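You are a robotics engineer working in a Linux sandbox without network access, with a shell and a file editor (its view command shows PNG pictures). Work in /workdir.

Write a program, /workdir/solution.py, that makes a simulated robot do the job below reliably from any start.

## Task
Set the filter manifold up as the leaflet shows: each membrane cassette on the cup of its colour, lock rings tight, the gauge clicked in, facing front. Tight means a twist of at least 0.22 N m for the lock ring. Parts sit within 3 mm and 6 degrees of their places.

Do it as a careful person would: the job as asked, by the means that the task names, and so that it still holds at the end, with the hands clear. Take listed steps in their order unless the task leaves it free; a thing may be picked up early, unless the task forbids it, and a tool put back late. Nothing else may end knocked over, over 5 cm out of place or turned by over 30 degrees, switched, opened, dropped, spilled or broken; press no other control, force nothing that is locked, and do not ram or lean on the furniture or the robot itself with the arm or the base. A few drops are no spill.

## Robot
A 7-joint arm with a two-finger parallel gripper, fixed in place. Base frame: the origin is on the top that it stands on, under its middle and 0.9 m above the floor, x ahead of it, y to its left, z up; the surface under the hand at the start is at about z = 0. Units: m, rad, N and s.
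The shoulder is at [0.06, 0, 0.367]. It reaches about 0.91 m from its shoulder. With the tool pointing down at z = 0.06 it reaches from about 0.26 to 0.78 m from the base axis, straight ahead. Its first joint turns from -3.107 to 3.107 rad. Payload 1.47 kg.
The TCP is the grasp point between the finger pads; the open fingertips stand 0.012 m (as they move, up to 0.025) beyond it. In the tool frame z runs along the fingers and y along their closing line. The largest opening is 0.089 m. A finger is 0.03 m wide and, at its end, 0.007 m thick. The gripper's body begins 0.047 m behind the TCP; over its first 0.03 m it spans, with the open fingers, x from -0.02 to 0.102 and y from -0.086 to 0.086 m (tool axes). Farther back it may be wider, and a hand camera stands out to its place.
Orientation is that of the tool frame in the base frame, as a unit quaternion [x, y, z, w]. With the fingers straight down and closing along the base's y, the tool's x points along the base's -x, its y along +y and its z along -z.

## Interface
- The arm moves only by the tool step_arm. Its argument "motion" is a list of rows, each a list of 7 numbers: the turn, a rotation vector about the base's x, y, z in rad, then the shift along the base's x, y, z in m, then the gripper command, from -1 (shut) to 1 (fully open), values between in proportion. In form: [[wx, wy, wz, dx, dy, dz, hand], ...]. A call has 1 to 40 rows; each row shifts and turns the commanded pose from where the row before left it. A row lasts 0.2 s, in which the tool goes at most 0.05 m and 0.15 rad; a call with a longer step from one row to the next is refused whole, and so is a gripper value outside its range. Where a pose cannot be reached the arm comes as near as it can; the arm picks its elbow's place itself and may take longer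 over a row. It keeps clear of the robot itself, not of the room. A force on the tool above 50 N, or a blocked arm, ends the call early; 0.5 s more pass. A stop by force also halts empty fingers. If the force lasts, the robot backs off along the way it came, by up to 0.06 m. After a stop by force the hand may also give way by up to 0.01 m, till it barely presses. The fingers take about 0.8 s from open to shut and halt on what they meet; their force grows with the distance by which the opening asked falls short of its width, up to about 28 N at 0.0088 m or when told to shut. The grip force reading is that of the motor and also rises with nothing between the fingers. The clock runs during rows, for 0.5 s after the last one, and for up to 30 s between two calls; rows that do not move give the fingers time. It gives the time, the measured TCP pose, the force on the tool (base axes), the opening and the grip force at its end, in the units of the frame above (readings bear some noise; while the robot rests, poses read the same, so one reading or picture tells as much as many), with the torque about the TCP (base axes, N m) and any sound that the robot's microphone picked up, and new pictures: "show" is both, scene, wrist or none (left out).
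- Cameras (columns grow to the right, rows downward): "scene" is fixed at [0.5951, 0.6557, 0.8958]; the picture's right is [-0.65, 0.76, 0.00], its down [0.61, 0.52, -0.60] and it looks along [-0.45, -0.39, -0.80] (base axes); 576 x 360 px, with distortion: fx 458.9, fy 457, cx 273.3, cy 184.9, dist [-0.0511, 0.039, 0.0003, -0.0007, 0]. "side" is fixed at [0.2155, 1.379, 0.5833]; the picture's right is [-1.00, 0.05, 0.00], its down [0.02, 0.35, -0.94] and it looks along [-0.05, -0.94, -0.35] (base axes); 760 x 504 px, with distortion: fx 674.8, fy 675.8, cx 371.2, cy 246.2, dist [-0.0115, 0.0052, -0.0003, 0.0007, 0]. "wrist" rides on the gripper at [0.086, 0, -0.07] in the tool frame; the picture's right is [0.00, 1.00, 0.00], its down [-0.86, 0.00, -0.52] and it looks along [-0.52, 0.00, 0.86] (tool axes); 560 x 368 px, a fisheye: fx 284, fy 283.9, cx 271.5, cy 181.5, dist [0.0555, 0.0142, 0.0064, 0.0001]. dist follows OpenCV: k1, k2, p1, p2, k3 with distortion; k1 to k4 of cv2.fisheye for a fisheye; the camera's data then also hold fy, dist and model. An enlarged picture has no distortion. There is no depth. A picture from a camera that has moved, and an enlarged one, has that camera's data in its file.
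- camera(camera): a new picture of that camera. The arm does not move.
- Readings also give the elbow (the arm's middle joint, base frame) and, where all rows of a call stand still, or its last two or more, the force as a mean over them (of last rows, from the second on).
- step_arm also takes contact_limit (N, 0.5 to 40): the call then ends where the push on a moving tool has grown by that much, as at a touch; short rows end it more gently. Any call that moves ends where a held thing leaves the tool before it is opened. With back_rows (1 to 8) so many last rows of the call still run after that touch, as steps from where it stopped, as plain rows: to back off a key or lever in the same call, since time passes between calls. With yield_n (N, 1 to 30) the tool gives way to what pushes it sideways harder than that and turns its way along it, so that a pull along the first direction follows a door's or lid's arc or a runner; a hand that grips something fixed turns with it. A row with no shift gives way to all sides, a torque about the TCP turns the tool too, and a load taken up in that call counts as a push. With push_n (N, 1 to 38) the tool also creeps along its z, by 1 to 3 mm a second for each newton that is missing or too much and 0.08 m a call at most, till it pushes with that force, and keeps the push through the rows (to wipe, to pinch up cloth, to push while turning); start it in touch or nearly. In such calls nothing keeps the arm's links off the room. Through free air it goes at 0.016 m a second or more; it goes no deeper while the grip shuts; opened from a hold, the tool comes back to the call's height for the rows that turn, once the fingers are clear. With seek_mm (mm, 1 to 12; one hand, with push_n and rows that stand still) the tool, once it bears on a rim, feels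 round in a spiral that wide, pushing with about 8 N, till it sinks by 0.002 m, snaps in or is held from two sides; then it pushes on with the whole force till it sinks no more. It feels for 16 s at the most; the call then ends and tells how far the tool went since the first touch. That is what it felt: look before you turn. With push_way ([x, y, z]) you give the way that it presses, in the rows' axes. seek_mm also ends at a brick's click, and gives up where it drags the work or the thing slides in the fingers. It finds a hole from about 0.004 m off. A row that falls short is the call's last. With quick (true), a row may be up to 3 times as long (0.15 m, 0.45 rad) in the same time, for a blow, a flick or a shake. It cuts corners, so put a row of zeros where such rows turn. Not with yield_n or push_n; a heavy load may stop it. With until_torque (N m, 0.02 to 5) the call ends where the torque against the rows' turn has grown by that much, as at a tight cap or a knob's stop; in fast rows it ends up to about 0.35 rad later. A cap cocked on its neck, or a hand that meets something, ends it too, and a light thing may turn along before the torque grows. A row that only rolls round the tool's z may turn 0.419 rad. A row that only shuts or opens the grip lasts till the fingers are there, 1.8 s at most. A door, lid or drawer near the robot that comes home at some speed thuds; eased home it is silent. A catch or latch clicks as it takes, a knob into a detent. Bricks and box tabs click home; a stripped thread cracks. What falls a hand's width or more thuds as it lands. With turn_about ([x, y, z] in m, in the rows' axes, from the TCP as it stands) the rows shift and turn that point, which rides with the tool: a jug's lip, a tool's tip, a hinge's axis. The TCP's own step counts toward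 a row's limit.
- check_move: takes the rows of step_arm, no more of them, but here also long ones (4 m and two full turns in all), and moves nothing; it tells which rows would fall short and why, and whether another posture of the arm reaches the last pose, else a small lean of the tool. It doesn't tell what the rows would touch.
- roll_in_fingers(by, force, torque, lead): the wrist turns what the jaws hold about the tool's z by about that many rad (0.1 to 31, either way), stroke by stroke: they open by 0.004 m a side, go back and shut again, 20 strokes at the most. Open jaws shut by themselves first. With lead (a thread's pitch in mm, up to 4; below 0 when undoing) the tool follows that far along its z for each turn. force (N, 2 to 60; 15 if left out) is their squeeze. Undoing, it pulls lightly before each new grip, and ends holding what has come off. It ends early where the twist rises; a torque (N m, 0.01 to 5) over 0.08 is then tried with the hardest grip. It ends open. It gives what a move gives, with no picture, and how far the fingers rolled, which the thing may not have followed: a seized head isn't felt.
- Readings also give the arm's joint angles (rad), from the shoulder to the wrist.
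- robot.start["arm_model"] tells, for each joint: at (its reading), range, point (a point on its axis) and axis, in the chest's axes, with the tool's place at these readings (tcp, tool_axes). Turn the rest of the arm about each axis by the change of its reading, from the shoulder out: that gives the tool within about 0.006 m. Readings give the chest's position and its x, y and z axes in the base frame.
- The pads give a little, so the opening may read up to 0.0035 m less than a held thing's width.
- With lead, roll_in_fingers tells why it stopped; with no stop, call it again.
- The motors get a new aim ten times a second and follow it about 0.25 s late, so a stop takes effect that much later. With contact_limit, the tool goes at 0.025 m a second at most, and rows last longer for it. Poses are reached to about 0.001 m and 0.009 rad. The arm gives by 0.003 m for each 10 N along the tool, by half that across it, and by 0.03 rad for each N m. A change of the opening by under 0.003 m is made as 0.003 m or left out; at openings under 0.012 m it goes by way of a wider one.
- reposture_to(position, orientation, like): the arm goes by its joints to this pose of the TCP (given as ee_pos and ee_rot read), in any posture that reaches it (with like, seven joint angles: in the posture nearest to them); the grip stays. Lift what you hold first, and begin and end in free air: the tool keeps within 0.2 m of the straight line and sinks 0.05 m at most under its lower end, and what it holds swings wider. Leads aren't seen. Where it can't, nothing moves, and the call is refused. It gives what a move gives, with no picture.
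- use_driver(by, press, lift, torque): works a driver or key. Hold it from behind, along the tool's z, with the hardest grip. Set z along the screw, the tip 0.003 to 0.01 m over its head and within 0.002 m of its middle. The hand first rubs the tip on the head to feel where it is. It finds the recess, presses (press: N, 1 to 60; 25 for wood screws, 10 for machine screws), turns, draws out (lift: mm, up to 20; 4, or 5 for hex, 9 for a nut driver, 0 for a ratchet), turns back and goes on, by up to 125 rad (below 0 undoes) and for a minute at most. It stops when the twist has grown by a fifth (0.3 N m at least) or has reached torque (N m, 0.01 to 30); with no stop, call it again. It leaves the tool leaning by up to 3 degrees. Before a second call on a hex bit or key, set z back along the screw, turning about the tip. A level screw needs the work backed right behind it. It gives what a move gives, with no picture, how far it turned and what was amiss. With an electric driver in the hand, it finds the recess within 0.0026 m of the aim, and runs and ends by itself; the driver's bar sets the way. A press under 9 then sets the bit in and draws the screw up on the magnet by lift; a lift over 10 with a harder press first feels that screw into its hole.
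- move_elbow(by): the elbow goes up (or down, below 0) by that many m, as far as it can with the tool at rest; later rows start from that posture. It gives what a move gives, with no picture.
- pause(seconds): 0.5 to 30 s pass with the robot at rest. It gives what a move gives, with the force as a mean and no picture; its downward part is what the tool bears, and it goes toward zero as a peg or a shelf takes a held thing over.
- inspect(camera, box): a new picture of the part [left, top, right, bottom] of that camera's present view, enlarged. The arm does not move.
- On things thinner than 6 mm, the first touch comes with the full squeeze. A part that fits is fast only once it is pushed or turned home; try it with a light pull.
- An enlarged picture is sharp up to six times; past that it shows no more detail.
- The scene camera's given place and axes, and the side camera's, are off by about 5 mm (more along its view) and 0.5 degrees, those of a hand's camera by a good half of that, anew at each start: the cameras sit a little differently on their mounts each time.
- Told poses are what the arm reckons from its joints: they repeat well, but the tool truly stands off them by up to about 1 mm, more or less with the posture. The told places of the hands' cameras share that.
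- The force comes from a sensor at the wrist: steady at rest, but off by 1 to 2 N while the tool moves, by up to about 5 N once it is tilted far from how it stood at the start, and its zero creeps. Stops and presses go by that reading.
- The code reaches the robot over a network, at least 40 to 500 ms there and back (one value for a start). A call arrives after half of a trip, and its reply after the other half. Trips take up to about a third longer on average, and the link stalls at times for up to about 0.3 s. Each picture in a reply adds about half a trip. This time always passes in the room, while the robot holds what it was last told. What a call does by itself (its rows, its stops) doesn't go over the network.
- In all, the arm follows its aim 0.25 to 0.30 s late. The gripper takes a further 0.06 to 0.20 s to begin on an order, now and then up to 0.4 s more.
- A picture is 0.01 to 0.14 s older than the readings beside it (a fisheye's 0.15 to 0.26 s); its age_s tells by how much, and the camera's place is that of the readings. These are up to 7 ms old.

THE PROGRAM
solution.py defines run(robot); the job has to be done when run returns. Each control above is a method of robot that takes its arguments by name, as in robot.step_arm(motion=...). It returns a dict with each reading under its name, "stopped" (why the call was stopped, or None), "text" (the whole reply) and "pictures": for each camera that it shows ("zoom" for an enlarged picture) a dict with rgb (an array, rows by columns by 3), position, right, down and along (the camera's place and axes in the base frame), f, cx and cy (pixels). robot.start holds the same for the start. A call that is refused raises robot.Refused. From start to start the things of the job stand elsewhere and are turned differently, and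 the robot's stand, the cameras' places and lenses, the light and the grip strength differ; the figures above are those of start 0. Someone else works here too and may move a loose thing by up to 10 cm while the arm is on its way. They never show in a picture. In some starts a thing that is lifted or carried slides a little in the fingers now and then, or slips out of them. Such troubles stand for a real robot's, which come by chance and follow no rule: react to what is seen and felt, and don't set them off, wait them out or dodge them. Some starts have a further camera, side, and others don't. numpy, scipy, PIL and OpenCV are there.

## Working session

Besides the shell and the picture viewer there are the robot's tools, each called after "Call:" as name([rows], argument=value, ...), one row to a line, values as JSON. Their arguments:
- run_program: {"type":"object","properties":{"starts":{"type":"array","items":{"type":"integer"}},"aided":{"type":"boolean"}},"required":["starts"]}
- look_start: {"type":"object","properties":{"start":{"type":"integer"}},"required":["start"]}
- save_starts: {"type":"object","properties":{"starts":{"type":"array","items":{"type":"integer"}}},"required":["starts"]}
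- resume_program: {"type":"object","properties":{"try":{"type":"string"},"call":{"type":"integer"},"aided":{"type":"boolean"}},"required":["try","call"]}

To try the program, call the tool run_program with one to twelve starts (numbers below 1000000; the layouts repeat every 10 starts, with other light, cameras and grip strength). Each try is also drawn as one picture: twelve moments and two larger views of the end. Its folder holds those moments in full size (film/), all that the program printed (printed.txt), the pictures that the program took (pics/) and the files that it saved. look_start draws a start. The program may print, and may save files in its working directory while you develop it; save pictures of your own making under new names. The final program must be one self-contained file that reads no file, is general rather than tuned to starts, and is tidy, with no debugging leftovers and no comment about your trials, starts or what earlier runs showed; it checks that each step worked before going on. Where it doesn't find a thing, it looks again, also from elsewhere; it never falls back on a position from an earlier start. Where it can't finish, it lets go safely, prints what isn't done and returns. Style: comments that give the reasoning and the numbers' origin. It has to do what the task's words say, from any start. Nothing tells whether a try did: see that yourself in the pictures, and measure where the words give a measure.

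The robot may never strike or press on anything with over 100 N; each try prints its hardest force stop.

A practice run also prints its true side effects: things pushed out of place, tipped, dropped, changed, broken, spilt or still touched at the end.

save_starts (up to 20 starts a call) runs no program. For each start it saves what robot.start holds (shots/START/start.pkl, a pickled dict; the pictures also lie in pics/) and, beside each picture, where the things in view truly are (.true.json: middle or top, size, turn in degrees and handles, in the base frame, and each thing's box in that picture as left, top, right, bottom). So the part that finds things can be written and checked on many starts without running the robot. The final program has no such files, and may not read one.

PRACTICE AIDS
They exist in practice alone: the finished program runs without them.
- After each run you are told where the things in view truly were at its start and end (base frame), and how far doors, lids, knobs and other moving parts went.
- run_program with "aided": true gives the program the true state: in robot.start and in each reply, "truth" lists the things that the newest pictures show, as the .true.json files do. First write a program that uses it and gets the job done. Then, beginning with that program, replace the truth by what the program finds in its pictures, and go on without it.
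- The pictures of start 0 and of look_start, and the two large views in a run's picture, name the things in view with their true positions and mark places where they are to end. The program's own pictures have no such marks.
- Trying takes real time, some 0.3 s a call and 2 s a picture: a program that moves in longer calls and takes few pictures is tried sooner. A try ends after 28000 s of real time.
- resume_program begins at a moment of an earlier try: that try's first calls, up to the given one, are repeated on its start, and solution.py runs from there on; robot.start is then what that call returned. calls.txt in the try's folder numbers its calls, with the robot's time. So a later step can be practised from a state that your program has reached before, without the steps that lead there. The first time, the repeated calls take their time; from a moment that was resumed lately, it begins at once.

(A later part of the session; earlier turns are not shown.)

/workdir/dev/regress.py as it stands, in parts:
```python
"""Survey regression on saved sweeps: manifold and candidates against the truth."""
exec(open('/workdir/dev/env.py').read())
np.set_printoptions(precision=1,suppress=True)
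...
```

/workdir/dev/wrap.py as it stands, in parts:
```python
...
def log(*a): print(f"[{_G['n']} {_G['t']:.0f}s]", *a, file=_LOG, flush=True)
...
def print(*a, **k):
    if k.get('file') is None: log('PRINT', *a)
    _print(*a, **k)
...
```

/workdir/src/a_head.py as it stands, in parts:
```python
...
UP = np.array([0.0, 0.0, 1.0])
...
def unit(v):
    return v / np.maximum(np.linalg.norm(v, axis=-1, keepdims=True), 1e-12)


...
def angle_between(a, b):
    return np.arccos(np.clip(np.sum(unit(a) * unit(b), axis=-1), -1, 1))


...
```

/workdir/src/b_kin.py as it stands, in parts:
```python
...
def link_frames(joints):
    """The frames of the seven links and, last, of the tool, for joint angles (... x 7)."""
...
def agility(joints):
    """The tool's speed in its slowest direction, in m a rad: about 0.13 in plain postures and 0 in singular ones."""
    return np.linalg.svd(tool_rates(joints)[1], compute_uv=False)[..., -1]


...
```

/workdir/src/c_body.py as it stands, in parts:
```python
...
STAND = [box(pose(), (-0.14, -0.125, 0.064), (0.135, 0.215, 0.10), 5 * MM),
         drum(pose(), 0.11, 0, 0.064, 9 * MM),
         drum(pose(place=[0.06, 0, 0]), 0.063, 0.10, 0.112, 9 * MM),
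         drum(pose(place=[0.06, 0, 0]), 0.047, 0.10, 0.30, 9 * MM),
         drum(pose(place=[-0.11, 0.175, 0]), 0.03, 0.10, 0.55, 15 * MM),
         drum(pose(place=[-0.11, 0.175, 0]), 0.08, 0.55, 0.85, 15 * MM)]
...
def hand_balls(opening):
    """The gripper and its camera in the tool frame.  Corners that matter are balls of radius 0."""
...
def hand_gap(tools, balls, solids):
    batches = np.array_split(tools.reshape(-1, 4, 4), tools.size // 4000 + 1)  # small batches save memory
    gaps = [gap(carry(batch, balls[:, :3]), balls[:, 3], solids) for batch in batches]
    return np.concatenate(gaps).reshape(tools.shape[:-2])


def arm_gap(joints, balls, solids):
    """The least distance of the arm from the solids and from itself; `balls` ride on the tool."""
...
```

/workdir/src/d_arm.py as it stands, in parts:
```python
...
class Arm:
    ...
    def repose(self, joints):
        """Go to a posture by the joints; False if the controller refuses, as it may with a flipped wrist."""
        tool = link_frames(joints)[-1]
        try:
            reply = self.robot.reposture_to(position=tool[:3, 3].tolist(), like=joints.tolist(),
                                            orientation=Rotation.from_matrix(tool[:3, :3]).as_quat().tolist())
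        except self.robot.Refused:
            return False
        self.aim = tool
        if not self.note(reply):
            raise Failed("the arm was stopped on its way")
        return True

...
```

View /workdir/dev/v.png

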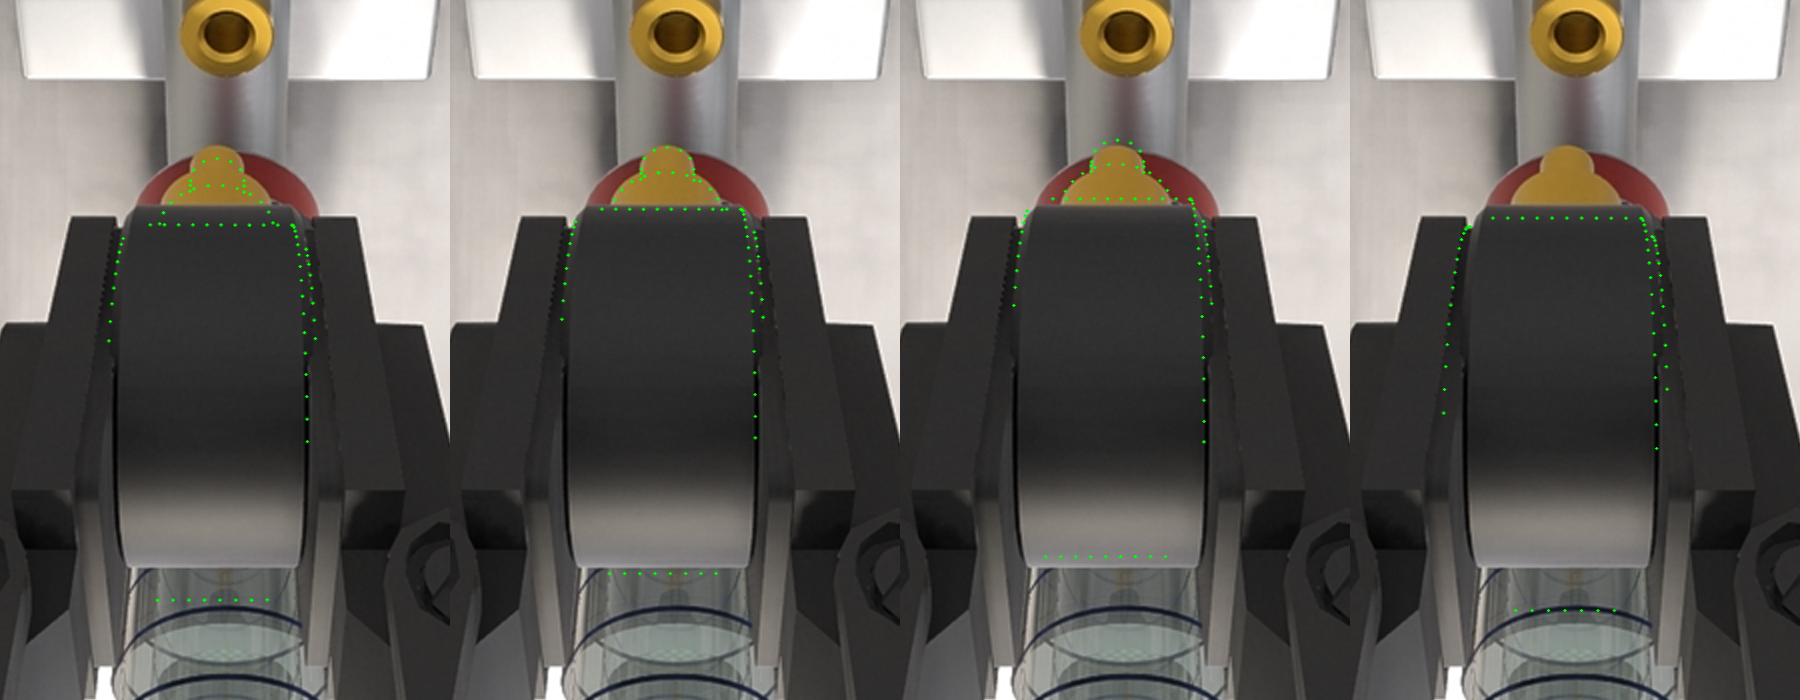

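```bash
cd /workdir && sed -n '255,268p' runs/037_start42/calls.txt | cut -c1-300; cat > /tmp/t.py <<'E'
exec(open('/workdir/dev/env.py').read())
import re,ast
np.set_printoptions(precision=2,suppress=True)
R={}
for f in sorted(glob.glob('/workdir/runs/037_*/log.txt')):
    for l in open(f):
        if 'REFUSED rep' in l:
            a,b=ast.literal_eval(l[l.index('(['):]); why=l[l.index('reposture_to')+13:l.index('([')]
            R.setdefault((f[-10:-8],tuple(a)),{})[tuple(b)]=why
print(len(R),sum(len(v) for v in R.values()),set(w for v in R.values() for w in v.values()))
for (s,a),B in R.items():
    for b in list(B)[:2]:
        q=np.linspace(a,b,21); T=link_frames(q)[-1]; p=T[:,:3,3]
        line=unit(p[-1]-p[0]); off=np.linalg.norm(np.cross(p-p[0],line),axis=1).max(); sink=min(p[0,2],p[-1,2])-p[:,2].min()
        tilt=np.degrees(angle_between(-T[:,:3,2],UP))
        print(s,np.array(a),np.array(b),f'off {off:.2f} sink {sink:.2f} tilt {tilt[0]:.0f} {tilt.max():.0f} {tilt[-1]:.0f} gap {arm_gap(q,hand_balls(.04),STAND).min():.3f} {hand_gap(T,hand_balls(.04),STAND).min():.3f} ag {agility(q[-1]):.2f}')
E
python /tmp/t.py
```

```text
255 504.2 s step_arm
256 505.4 s step_arm
257 506.8 s step_arm
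258 509.4 s step_arm
259 510.9 s step_arm
260 512.1 s reposture_to
261 513.4 s pause
262 513.6 s inspect
263 514.3 s check_move
264 518.1 s step_arm
265 519.9 s step_arm
266 521.5 s step_arm
267 523.0 s step_arm
268 525.6 s step_arm
48 93 {'it found no way there; nothing moved '}
40 [-1.64 -0.04  1.19  2.62  1.31 -0.17  0.48] [-1.6   0.63  2.3   2.68  2.63 -1.17 -2.03] off 0.08 sink 0.04 tilt 35 35 11 gap 0.055 0.060 ag 0.10
41 [-1.42  0.1   0.61  2.54  0.85  0.26 -0.32] [-1.92  0.52  1.51  2.6   1.76 -0.44 -0.54] off 0.03 sink 0.01 tilt 24 27 22 gap 0.057 0.060 ag 0.04
41 [-1.34 -0.03  0.88  2.76  1.3   0.08  0.11] [-2.36  0.93  2.36  2.65  2.68 -1.14 -0.77] off 0.06 sink 0.03 tilt 22 22 13 gap 0.050 0.058 ag 0.12
41 [-1.34 -0.03  0.88  2.76  1.3   0.08  0.11] [-2.21  0.34  1.92  2.2   2.39 -0.64 -0.73] off 0.04 sink 0.00 tilt 22 32 31 gap 0.057 0.060 ag 0.05
41 [-1.61  0.12  0.44  2.45 -1.26  0.19 -1.35] [-2.17 -0.05  1.06  2.74 -2.58 -0.81 -2.72] off 0.09 sink 0.01 tilt 31 32 26 gap 0.057 0.050 ag 0.04
42 [ 0.93  0.32 -0.63  2.41 -2.75 -0.5   2.07] [ 0.41 -0.45  0.    2.3  -2.75 -0.5   2.07] off 0.04 sink 0.00 tilt 0 48 48 gap 0.057 0.060 ag 0.06
42 [ 0.4  -0.45  0.    2.3  -2.74 -0.51  2.06] [ 0.02 -0.26  0.    2.47 -1.37  0.03  1.06] off 0.05 sink 0.00 tilt 48 59 53 gap 0.057 0.060 ag 0.02
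42 [ 0.4  -0.45  0.    2.3  -2.74 -0.51  2.06] [ 0.03 -0.26 -0.    2.47 -1.37  0.03  1.19] off 0.05 sink 0.00 tilt 48 59 53 gap 0.057 0.060 ag 0.02
44 [ 1.65  0.15 -1.64  2.68 -1.52 -0.59  0.7 ] [ 1.35  0.01 -0.66  2.63 -0.85  0.07  1.69] off 0.03 sink 0.00 tilt 37 37 26 gap 0.057 0.060 ag 0.03
44 [-0.8  -0.13  1.7   2.48  1.58 -0.74 -0.88] [-0.04 -0.08  1.23  2.39  0.85 -0.02 -1.56] off 0.05 sink 0.00 tilt 60 60 46 gap 0.056 0.060 ag 0.02
44 [-0.8  -0.13  1.7   2.48  1.58 -0.74 -0.88] [-0.32 -0.1   1.09  2.56  1.   -0.01 -1.61] off 0.03 sink 0.00 tilt 60 60 37 gap 0.057 0.060 ag 0.03
44 [-0.61  0.42  1.56  2.32  1.75 -0.52 -2.56] [ 0.17 -0.07  0.48  2.64  0.42  0.72 -2.34] off 0.07 sink 0.00 tilt 37 39 15 gap 0.057 0.060 ag 0.11
44 [-0.61  0.42  1.56  2.32  1.75 -0.52 -2.56] [-0.22  0.17  1.02  2.48  1.08  0.1  -2.45] off 0.02 sink 0.00 tilt 37 39 33 gap 0.057 0.060 ag 0.04
44 [-0.48  0.74  1.45  2.34  1.68 -0.6  -3.06] [ 0.67 -0.16 -0.01  2.77  0.5   0.56 -1.9 ] off 0.06 sink 0.04 tilt 29 29 15 gap 0.057 0.060 ag 0.10
44 [-0.48  0.74  1.45  2.34  1.68 -0.6  -3.06] [ 0.12  0.2   0.85  2.51  1.09  0.08 -2.42] off 0.02 sink 0.01 tilt 29 32 29 gap 0.057 0.060 ag 0.03
45 [ 0.74  0.23  0.18  2.76  2.59 -0.67 -0.09] [ 0.99 -0.08 -0.4   2.9   2.65 -0.53 -0.48] off 0.01 sink 0.00 tilt 30 30 15 gap 0.025 0.012 ag 0.07
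45 [ 0.54 -0.06  0.05  2.89  2.69 -0.52 -0.52] [ 0.96 -0.08 -0.4   2.9   2.65 -0.53 -0.49] off 0.00 sink 0.00 tilt 16 16 15 gap 0.025 0.012 ag 0.07
45 [ 0.13 -0.45 -0.02  2.3   2.57 -0.85  0.09] [ 1.03 -0.09 -0.44  2.91  2.63 -0.53  2.68] off 0.06 sink 0.00 tilt 38 38 15 gap 0.020 0.012 ag 0.07
45 [-1.36 -0.32  0.67  2.63 -2.44 -0.61 -1.33] [-1.76 -0.67  1.15  3.07 -2.06 -0.71 -0.05] off 0.01 sink 0.00 tilt 18 18 1 gap 0.031 0.014 ag 0.06
45 [-1.36 -0.32  0.67  2.63 -2.44 -0.61 -1.33] [-1.56 -0.61  0.96  3.01 -2.31 -0.69  0.22] off 0.01 sink 0.00 tilt 18 18 0 gap 0.035 0.013 ag 0.07
46 [-1.4   0.07  0.97  2.69  1.22 -0.04  0.37] [-1.17  0.54  1.89  2.96  2.16 -1.18 -1.96] off 0.07 sink 0.02 tilt 24 32 32 gap 0.052 0.039 ag 0.06
46 [-0.05 -0.15  0.65  2.86  2.57 -0.78 -2.56] [-1.01  0.54  1.77  2.83  2.19 -0.66 -2.1 ] off 0.04 sink 0.01 tilt 32 32 0 gap 0.052 0.039 ag 0.06
46 [ 0.44 -0.11  0.01  2.72 -1.4   0.09 -1.34] [-0.47 -0.06 -0.09  2.72 -2.83 -0.67 -2.53] off 0.04 sink 0.00 tilt 30 30 15 gap 0.057 0.051 ag 0.09
46 [ 0.11 -0.31  0.12  2.56 -1.42 -0.04 -1.24] [-0.82 -0.32  0.24  2.62 -2.83 -1.03 -2.5 ] off 0.04 sink 0.00 tilt 51 51 15 gap 0.041 0.055 ag 0.12
46 [-0.77  0.22  0.95  2.36  2.13 -1.18 -1.43] [-1.56  0.91  1.99  2.41  2.09 -1.21 -1.45] off 0.06 sink 0.05 tilt 43 43 13 gap 0.054 0.060 ag 0.12
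46 [-1.09  0.54  1.03  2.14  1.87 -1.03 -1.68] [-1.6   1.08  2.06  2.93  2.15 -1.18 -1.41] off 0.05 sink 0.02 tilt 31 31 1 gap 0.056 0.047 ag 0.10
46 [-2.12  0.5   2.35  2.83  2.61 -0.75 -2.05] [-1.63  1.03  2.07  2.93  2.17 -1.14 -1.19] off 0.01 sink 0.00 tilt 0 0 0 gap 0.053 0.042 ag 0.10
46 [-2.22  0.44  2.42  2.82  2.68 -0.72 -1.9 ] [-1.63  1.03  2.07  2.93  2.17 -1.14 -0.92] off 0.01 sink 0.00 tilt 1 1 0 gap 0.057 0.045 ag 0.10
46 [-2.31  0.41  2.46  2.8   2.74 -0.71 -1.72] [-1.63  1.03  2.07  2.93  2.17 -1.14 -0.66] off 0.02 sink 0.00 tilt 0 1 0 gap 0.055 0.047 ag 0.10
46 [-2.33  0.41  2.48  2.8   2.75 -0.7  -1.48] [-1.67  0.95  2.1   2.92  2.21 -1.08 -0.46] off 0.01 sink 0.00 tilt 1 1 0 gap 0.049 0.039 ag 0.10
46 [-2.32  0.4   2.47  2.8   2.75 -0.7  -1.21] [-1.67  0.95  2.1   2.92  2.21 -1.08 -0.2 ] off 0.01 sink 0.00 tilt 0 1 0 gap 0.044 0.033 ag 0.10
46 [-2.34  0.4   2.48  2.8   2.76 -0.7  -0.96] [-1.78  0.94  2.57  2.38  2.69 -1.6   1.62] off 0.03 sink 0.00 tilt 0 1 1 gap 0.023 0.040 ag 0.15
46 [-1.65  1.01  2.33  2.48  2.26 -1.17  1.54] [-1.72  0.88  2.12  2.9   2.26 -1.02  1.83] off 0.01 sink 0.00 tilt 23 23 0 gap 0.033 0.023 ag 0.10
46 [-2.25  0.44  2.42  2.81  2.7  -0.72  1.21] [-1.81  0.76  2.17  2.88  2.35 -0.93  1.97] off 0.00 sink 0.00 tilt 0 0 0 gap 0.033 0.023 ag 0.09
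46 [-2.1   1.03  2.48  2.78  1.41 -0.18 -2.06] [-1.77  0.94  2.25  2.84  2.38 -1.15 -2.95] off 0.06 sink 0.00 tilt 72 72 0 gap 0.055 0.050 ag 0.11
46 [-2.1   1.03  2.48  2.78  1.41 -0.18 -2.06] [-1.72  0.88  2.12  2.91  2.26 -1.02 -2.88] off 0.07 sink 0.00 tilt 72 72 0 gap 0.057 0.049 ag 0.10
46 [-2.24  0.59  2.48  2.77  2.69 -0.9  -0.58] [-1.75  0.84  2.14  2.9   2.29 -0.99 -0.04] off 0.01 sink 0.00 tilt 1 1 0 gap 0.046 0.040 ag 0.09
46 [-2.22  0.45  2.4   2.82  2.68 -0.72 -0.61] [-1.75  0.84  2.14  2.9   2.29 -0.99  0.22] off 0.00 sink 0.00 tilt 0 0 0 gap 0.052 0.040 ag 0.09
46 [-2.15  0.24  2.33  2.2   2.66 -0.73 -0.34] [-1.81  0.76  2.17  2.88  2.34 -0.93  2.24] off 0.00 sink 0.00 tilt 26 26 1 gap 0.057 0.049 ag 0.09
46 [-1.55 -0.49  1.18  2.49 -2.71 -1.03  0.5 ] [-1.46 -0.74  0.97  2.88 -2.36 -0.91  0.25] off 0.00 sink 0.00 tilt 9 9 0 gap 0.026 0.040 ag 0.09
46 [-1.15 -0.49  0.79  2.83 -2.62 -0.75  0.61] [-1.46 -0.74  0.97  2.88 -2.36 -0.91  1.55] off 0.00 sink 0.00 tilt 1 1 0 gap 0.011 0.036 ag 0.09
48 [ 1.65  0.58 -1.86  2.59 -2.77 -0.93  2.31] [ 0.49  0.15 -0.9   2.7  -1.38 -0.03  1.14] off 0.07 sink 0.00 tilt 17 21 21 gap 0.025 0.060 ag 0.02
48 [ 0.76  0.37 -1.18  2.54 -1.94 -0.24  1.8 ] [-0.66 -0.28  0.06  2.8   0.01  0.88 -0.03] off 0.09 sink 0.00 tilt 21 25 15 gap 0.051 0.060 ag 0.15
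48 [ 0.76  0.37 -1.18  2.54 -1.94 -0.24  1.8 ] [ 0.05  0.05 -0.56  2.67 -0.96  0.32  0.88] off 0.03 sink 0.00 tilt 21 25 21 gap 0.057 0.060 ag 0.06
49 [-0.76  0.3   1.12  2.74  2.69 -0.58 -2.61] [-1.58  0.43  2.    2.73  2.73 -0.91 -2.58] off 0.01 sink 0.00 tilt 15 17 15 gap 0.046 0.019 ag 0.06
49 [-0.67  0.21  1.48  2.68  1.85 -0.38 -1.7 ] [ 0.24 -0.03  0.66  2.74  0.9   0.24 -0.82] off 0.03 sink 0.00 tilt 20 23 18 gap 0.057 0.060 ag 0.05
49 [-0.67  0.21  1.48  2.68  1.85 -0.38 -1.7 ] [ 0.23 -0.02  0.67  2.74  0.91  0.24 -0.82] off 0.03 sink 0.00 tilt 20 23 18 gap 0.057 0.060 ag 0.05
57 [ 1.26  0.21 -0.76  2.4  -2.88 -0.61  1.35] [ 0.93 -0.04 -0.38  2.45 -1.44  0.16  1.27] off 0.07 sink 0.00 tilt 0 41 41 gap 0.057 0.060 ag 0.04
57 [-1.32 -0.03 -0.1   2.68 -1.64  0.05  1.51] [-1.93  0.17  0.13  2.55 -2.75 -0.73  0.49] off 0.02 sink 0.01 tilt 28 28 22 gap 0.057 0.054 ag 0.10
57 [-1.44 -0.1   0.04  2.65 -1.57  0.13  1.44] [-1.97  0.16  0.16  2.54 -2.75 -0.77  0.48] off 0.03 sink 0.01 tilt 35 35 23 gap 0.057 0.060 ag 0.10
57 [-1.66 -0.16  0.2   2.6  -1.49  0.26  1.4 ] [-2.31  0.11  0.32  2.61 -2.65 -0.79  0.48] off 0.04 sink 0.01 tilt 42 42 27 gap 0.057 0.060 ag 0.10
57 [-1.61 -0.17  0.16  2.61 -1.52  0.27  1.44] [-2.35  0.1   0.35  2.62 -2.66 -0.79  0.49] off 0.04 sink 0.01 tilt 42 42 27 gap 0.057 0.060 ag 0.10
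57 [-0.83 -1.41 -1.16  2.95 -0.67  1.35 -1.34] [-1.2  -0.72 -0.78  2.77 -1.68  0.21 -0.38] off 0.06 sink 0.00 tilt 28 53 53 gap -0.095 0.060 ag 0.04
57 [-0.84 -1.09 -1.    2.79 -1.74  0.64 -0.48] [-1.56 -0.03 -0.4   2.59 -2.68 -0.94  0.58] off 0.07 sink 0.00 tilt 54 61 28 gap -0.096 0.060 ag 0.10
57 [-0.39 -0.48 -0.59  2.64 -1.54  0.3   0.1 ] [-1.5   0.18 -0.4   2.52 -2.65 -0.9   0.32] off 0.07 sink 0.00 tilt 49 50 28 gap 0.021 0.060 ag 0.11
57 [-0.39 -0.48 -0.59  2.64 -1.54  0.3   0.1 ] [-0.98 -0.12 -0.4   2.53 -2.14 -0.32  0.19] off 0.02 sink 0.00 tilt 49 50 36 gap 0.021 0.060 ag 0.02
57 [-0.7  -0.29 -0.84  2.48 -1.74  0.14 -1.05] [-1.22  0.34 -0.34  2.28 -2.86 -1.02  0.06] off 0.08 sink 0.00 tilt 50 50 27 gap 0.042 0.060 ag 0.14
57 [-0.7  -0.16 -0.86  2.49 -1.62  0.16 -1.18] [-1.2   0.46 -0.38  2.28 -2.78 -0.94 -0.03] off 0.08 sink 0.00 tilt 43 43 28 gap 0.057 0.059 ag 0.14
```

```bash
cd /workdir && grep -v "fit g/\|TRUTH" runs/037_start46/log.txt | sed -n '/=== fit lock ring red/,$p' | sed 's/REFUSED reposture_to it found no way there; nothing moved/REF/' | cut -c1-170 | head -75; ls runs/037_start46/*.pkl | grep -v "/v" | tr '\n' ' ' | sed 's/runs\/037_start46\///g'
```

```text
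[612 1009s] === fit lock ring red
[612 1009s] transfer lock ring lean 30 width 52 cost 0.4 seat (10s)
[616 1026s] travel True dev 0.03 (0s)
[618 1027s]    fit measure_part/locate [105] q 0.92 at [ 214.4 -179.6    0.2] tilt 0.1 lock ring err [ 0.5  0.3 -0.3] truetilt 0
[621 1033s] go_in short 0.8 F [-0.4, 0.1, -0.5] miss [ 0.1 -0.6] (0s)
[622 1034s] squeeze w 0.0516 F [-0.3, -0.3, -0.5] (0s)
[626 1039s]    locate_held [106] q 0.74 moved [-0.1 -0.1 -0.1] tilt 0.2 lock ring err [-0.1 -0.9  0.8] truetilt 0 (1s)
[629 1044s] travel True dev 0.03 (0s)
[631 1045s]    locate_held [107] q 0.73 moved [0.  0.2 0. ] tilt 0.2 lock ring err [0.8 0.1 0.8] truetilt 0 (1s)
[632 1045s]    fit measure_seat/locate_seat [108] q 0.60 at [220.  -11.5  -0. ] tilt 0.0 
[635 1055s]    step_arm stop: stopped in row 32: the force on the tool changed by as much  heard None F [-0.9, 0.2, -0.3] z 0.1092
[635 1055s] go_in short 1.9 F [-0.9, 0.2, -0.3] miss [ 0.1 -0.3] (0s)
[636 1056s]    step_arm stop: stopped in row 2: the force on the tool changed by as much a heard None F [-0.7, -0.1, -0.2] z 0.1091
[642 1063s]    fit look_on/locate_seated [109] q 0.78 at [220.2 -11.6  75.1] tilt 0.2 lock ring err [0.2 0.4 0.6] truetilt 0
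[642 1063s] look_on red lock ring sits True lock ring grey mid [220.2 -11.6  90.6] tilt 0.2 lock ring err [0.2 0.4 0.6] truetilt 0 local [ 0.1  0.1 75.1] (0s)
[643 1065s] stroke 135 (2s)
[648 1081s] REF ([-0.77, 0.22, 0.95, 2.36, 2.13, -1.18, -1.43], [-1.56, 0.91, 1.99, 2.41, 2.09, -1.21, -1.45])
[650 1083s] REF ([-1.09, 0.54, 1.03, 2.14, 1.87, -1.03, -1.68], [-1.6, 1.08, 2.06, 2.93, 2.15, -1.18, -1.41])
[652 1088s] travel True dev 0.64 (7s)
[653 1088s] stroke 90 (1s)
[654 1088s] REF ([-2.12, 0.5, 2.35, 2.83, 2.61, -0.75, -2.05], [-1.63, 1.03, 2.07, 2.93, 2.17, -1.14, -1.19])
[656 1090s] travel True dev 0.71 (0s)
[657 1090s] stroke 90 (1s)
[658 1090s] REF ([-2.22, 0.44, 2.42, 2.82, 2.68, -0.72, -1.9], [-1.63, 1.03, 2.07, 2.93, 2.17, -1.14, -0.92])
[660 1092s] travel True dev 0.80 (0s)
[661 1092s] stroke 90 (1s)
[662 1092s] REF ([-2.31, 0.41, 2.46, 2.8, 2.74, -0.71, -1.72], [-1.63, 1.03, 2.07, 2.93, 2.17, -1.14, -0.66])
[664 1095s] travel True dev 0.82 (0s)
[665 1095s] stroke 60 (1s)
[666 1095s] REF ([-2.33, 0.41, 2.48, 2.8, 2.75, -0.7, -1.48], [-1.67, 0.95, 2.1, 2.92, 2.21, -1.08, -0.46])
[668 1098s] travel True dev 0.75 (0s)
[669 1098s] stroke 60 (1s)
[670 1098s] REF ([-2.32, 0.4, 2.47, 2.8, 2.75, -0.7, -1.21], [-1.67, 0.95, 2.1, 2.92, 2.21, -1.08, -0.2])
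[672 1100s] travel True dev 0.77 (0s)
[673 1100s] stroke 60 (1s)
[674 1100s] REF ([-2.34, 0.4, 2.48, 2.8, 2.76, -0.7, -0.96], [-1.78, 0.94, 2.57, 2.38, 2.69, -1.6, 1.62])
[676 1105s] REF ([-1.65, 1.01, 2.33, 2.48, 2.26, -1.17, 1.54], [-1.72, 0.88, 2.12, 2.9, 2.26, -1.02, 1.83])
[678 1108s] travel True dev 0.62 (1s)
[679 1108s] stroke 60 (0s)
[680 1108s] REF ([-2.25, 0.44, 2.42, 2.81, 2.7, -0.72, 1.21], [-1.81, 0.76, 2.17, 2.88, 2.35, -0.93, 1.97])
[682 1110s] travel True dev 0.61 (0s)
[683 1110s] PRINT lock ring (red): the hand found no way down onto the seat
[683 1110s] === regain [220.2 -10.7 190.6]
[691 1132s]    fit measure_seat/locate_seat [110] q 0.72 at [219.6 -11.6  74.1] tilt 0.0 lock ring err [-0.4  0.4 -0.4] truetilt 0
[692 1132s]    fit look_on/locate_seated [111] q 0.81 at [219.8 -11.6  74.5] tilt 0.2 lock ring err [-0.2  0.4 -0. ] truetilt 0
[692 1132s] look_on red lock ring sits True lock ring grey mid [219.8 -11.6  90. ] tilt 0.2 lock ring err [-0.2  0.4 -0. ] truetilt 0 local [-0.   0.1 74.5] (0s)
[695 1135s]    fit measure_seat/locate_seat [112] q 0.90 at [213.4 -63.3  -0.1] tilt 0.0 
[695 1135s] === fit lock ring red
[696 1137s] stroke 60 (0s)
[703 1148s] REF ([-2.1, 1.03, 2.48, 2.78, 1.41, -0.18, -2.06], [-1.77, 0.94, 2.25, 2.84, 2.38, -1.15, -2.95])
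[704 1148s] REF ([-2.1, 1.03, 2.48, 2.78, 1.41, -0.18, -2.06], [-1.72, 0.88, 2.12, 2.91, 2.26, -1.02, -2.88])
[705 1148s] REF ([-2.1, 1.03, 2.48, 2.78, 1.41, -0.18, -2.06], [-1.72, 0.88, 2.12, 2.91, 2.26, -1.02, -2.88])
[705 1148s] travel False dev 0.85 (1s)
[705 1148s] stroke 30 (0s)
[706 1148s] REF ([-2.1, 1.03, 2.48, 2.78, 1.41, -0.18, -2.06], [-1.75, 0.84, 2.14, 2.9, 2.29, -0.99, -2.66])
[707 1148s] REF ([-2.1, 1.03, 2.48, 2.78, 1.41, -0.18, -2.06], [-1.75, 0.84, 2.14, 2.9, 2.29, -0.99, -2.66])
[708 1148s] REF ([-2.1, 1.03, 2.48, 2.78, 1.41, -0.18, -2.06], [-1.75, 0.84, 2.14, 2.9, 2.29, -0.99, -2.66])
[708 1148s] travel False dev 0.88 (0s)
[708 1148s] stroke 30 (0s)
[709 1148s] REF ([-2.1, 1.03, 2.48, 2.78, 1.41, -0.18, -2.06], [-1.77, 0.94, 2.25, 2.84, 2.38, -1.15, -0.07])
[712 1156s] REF ([-2.24, 0.59, 2.48, 2.77, 2.69, -0.9, -0.58], [-1.75, 0.84, 2.14, 2.9, 2.29, -0.99, -0.04])
[714 1157s] travel True dev 0.57 (0s)
[715 1157s] stroke 30 (0s)
[716 1157s] REF ([-2.22, 0.45, 2.4, 2.82, 2.68, -0.72, -0.61], [-1.75, 0.84, 2.14, 2.9, 2.29, -0.99, 0.22])
[718 1159s] travel True dev 0.65 (0s)
[719 1159s] stroke 30 (0s)
[721 1161s] REF ([-2.15, 0.24, 2.33, 2.2, 2.66, -0.73, -0.34], [-1.81, 0.76, 2.17, 2.88, 2.34, -0.93, 2.24])
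[723 1165s] travel True dev 0.60 (0s)
[724 1165s] stroke 30 (0s)
[734 1190s] REF ([-1.55, -0.49, 1.18, 2.49, -2.71, -1.03, 0.5], [-1.46, -0.74, 0.97, 2.88, -2.36, -0.91, 0.25])
[736 1192s] travel True dev 0.37 (7s)
[737 1192s] stroke 30 (0s)
[738 1192s] REF ([-1.15, -0.49, 0.79, 2.83, -2.62, -0.75, 0.61], [-1.46, -0.74, 0.97, 2.88, -2.36, -0.91, 1.55])
[740 1195s] travel True dev 0.41 (0s)
[741 1195s] stroke NONE (0s)
fits.pkl noway0705.pkl noway0708.pkl r0683.pkl r0741.pkl r0752.pkl r0760.pkl r0768.pkl r0776.pkl r0784.pkl r0792.pkl r0800.pkl r0808.pkl s0143.pkl s0174.pkl s0204.pkl s0234.pkl s0263.pkl s0290.pkl s0321.pkl s0353.pkl s0383.pkl s0417.pkl s0509.pkl s0612.pkl s0695.pkl s0751.pkl s0759.pkl s0767.pkl s0775.pkl s0783.pkl s0791.pkl s0799.pkl s0807.pkl s0815.pkl 
```

```bash
cd /workdir; wc -l src/*; ls runs | tail -15
```

```text
    85 src/a_head.py
    85 src/b_kin.py
   209 src/c_body.py
   110 src/d_arm.py
   288 src/e_see.py
   282 src/f_parts.py
   161 src/g_survey.py
   204 src/h_eye.py
   200 src/i_plan.py
   271 src/j_scout.py
   350 src/k_job.py
  2245 total
036_start45
036_start46
036_start47
036_start48
036_start49
037_start40
037_start41
037_start42
037_start43
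037_start44
037_start45
037_start46
037_start48
037_start49
037_start57
```

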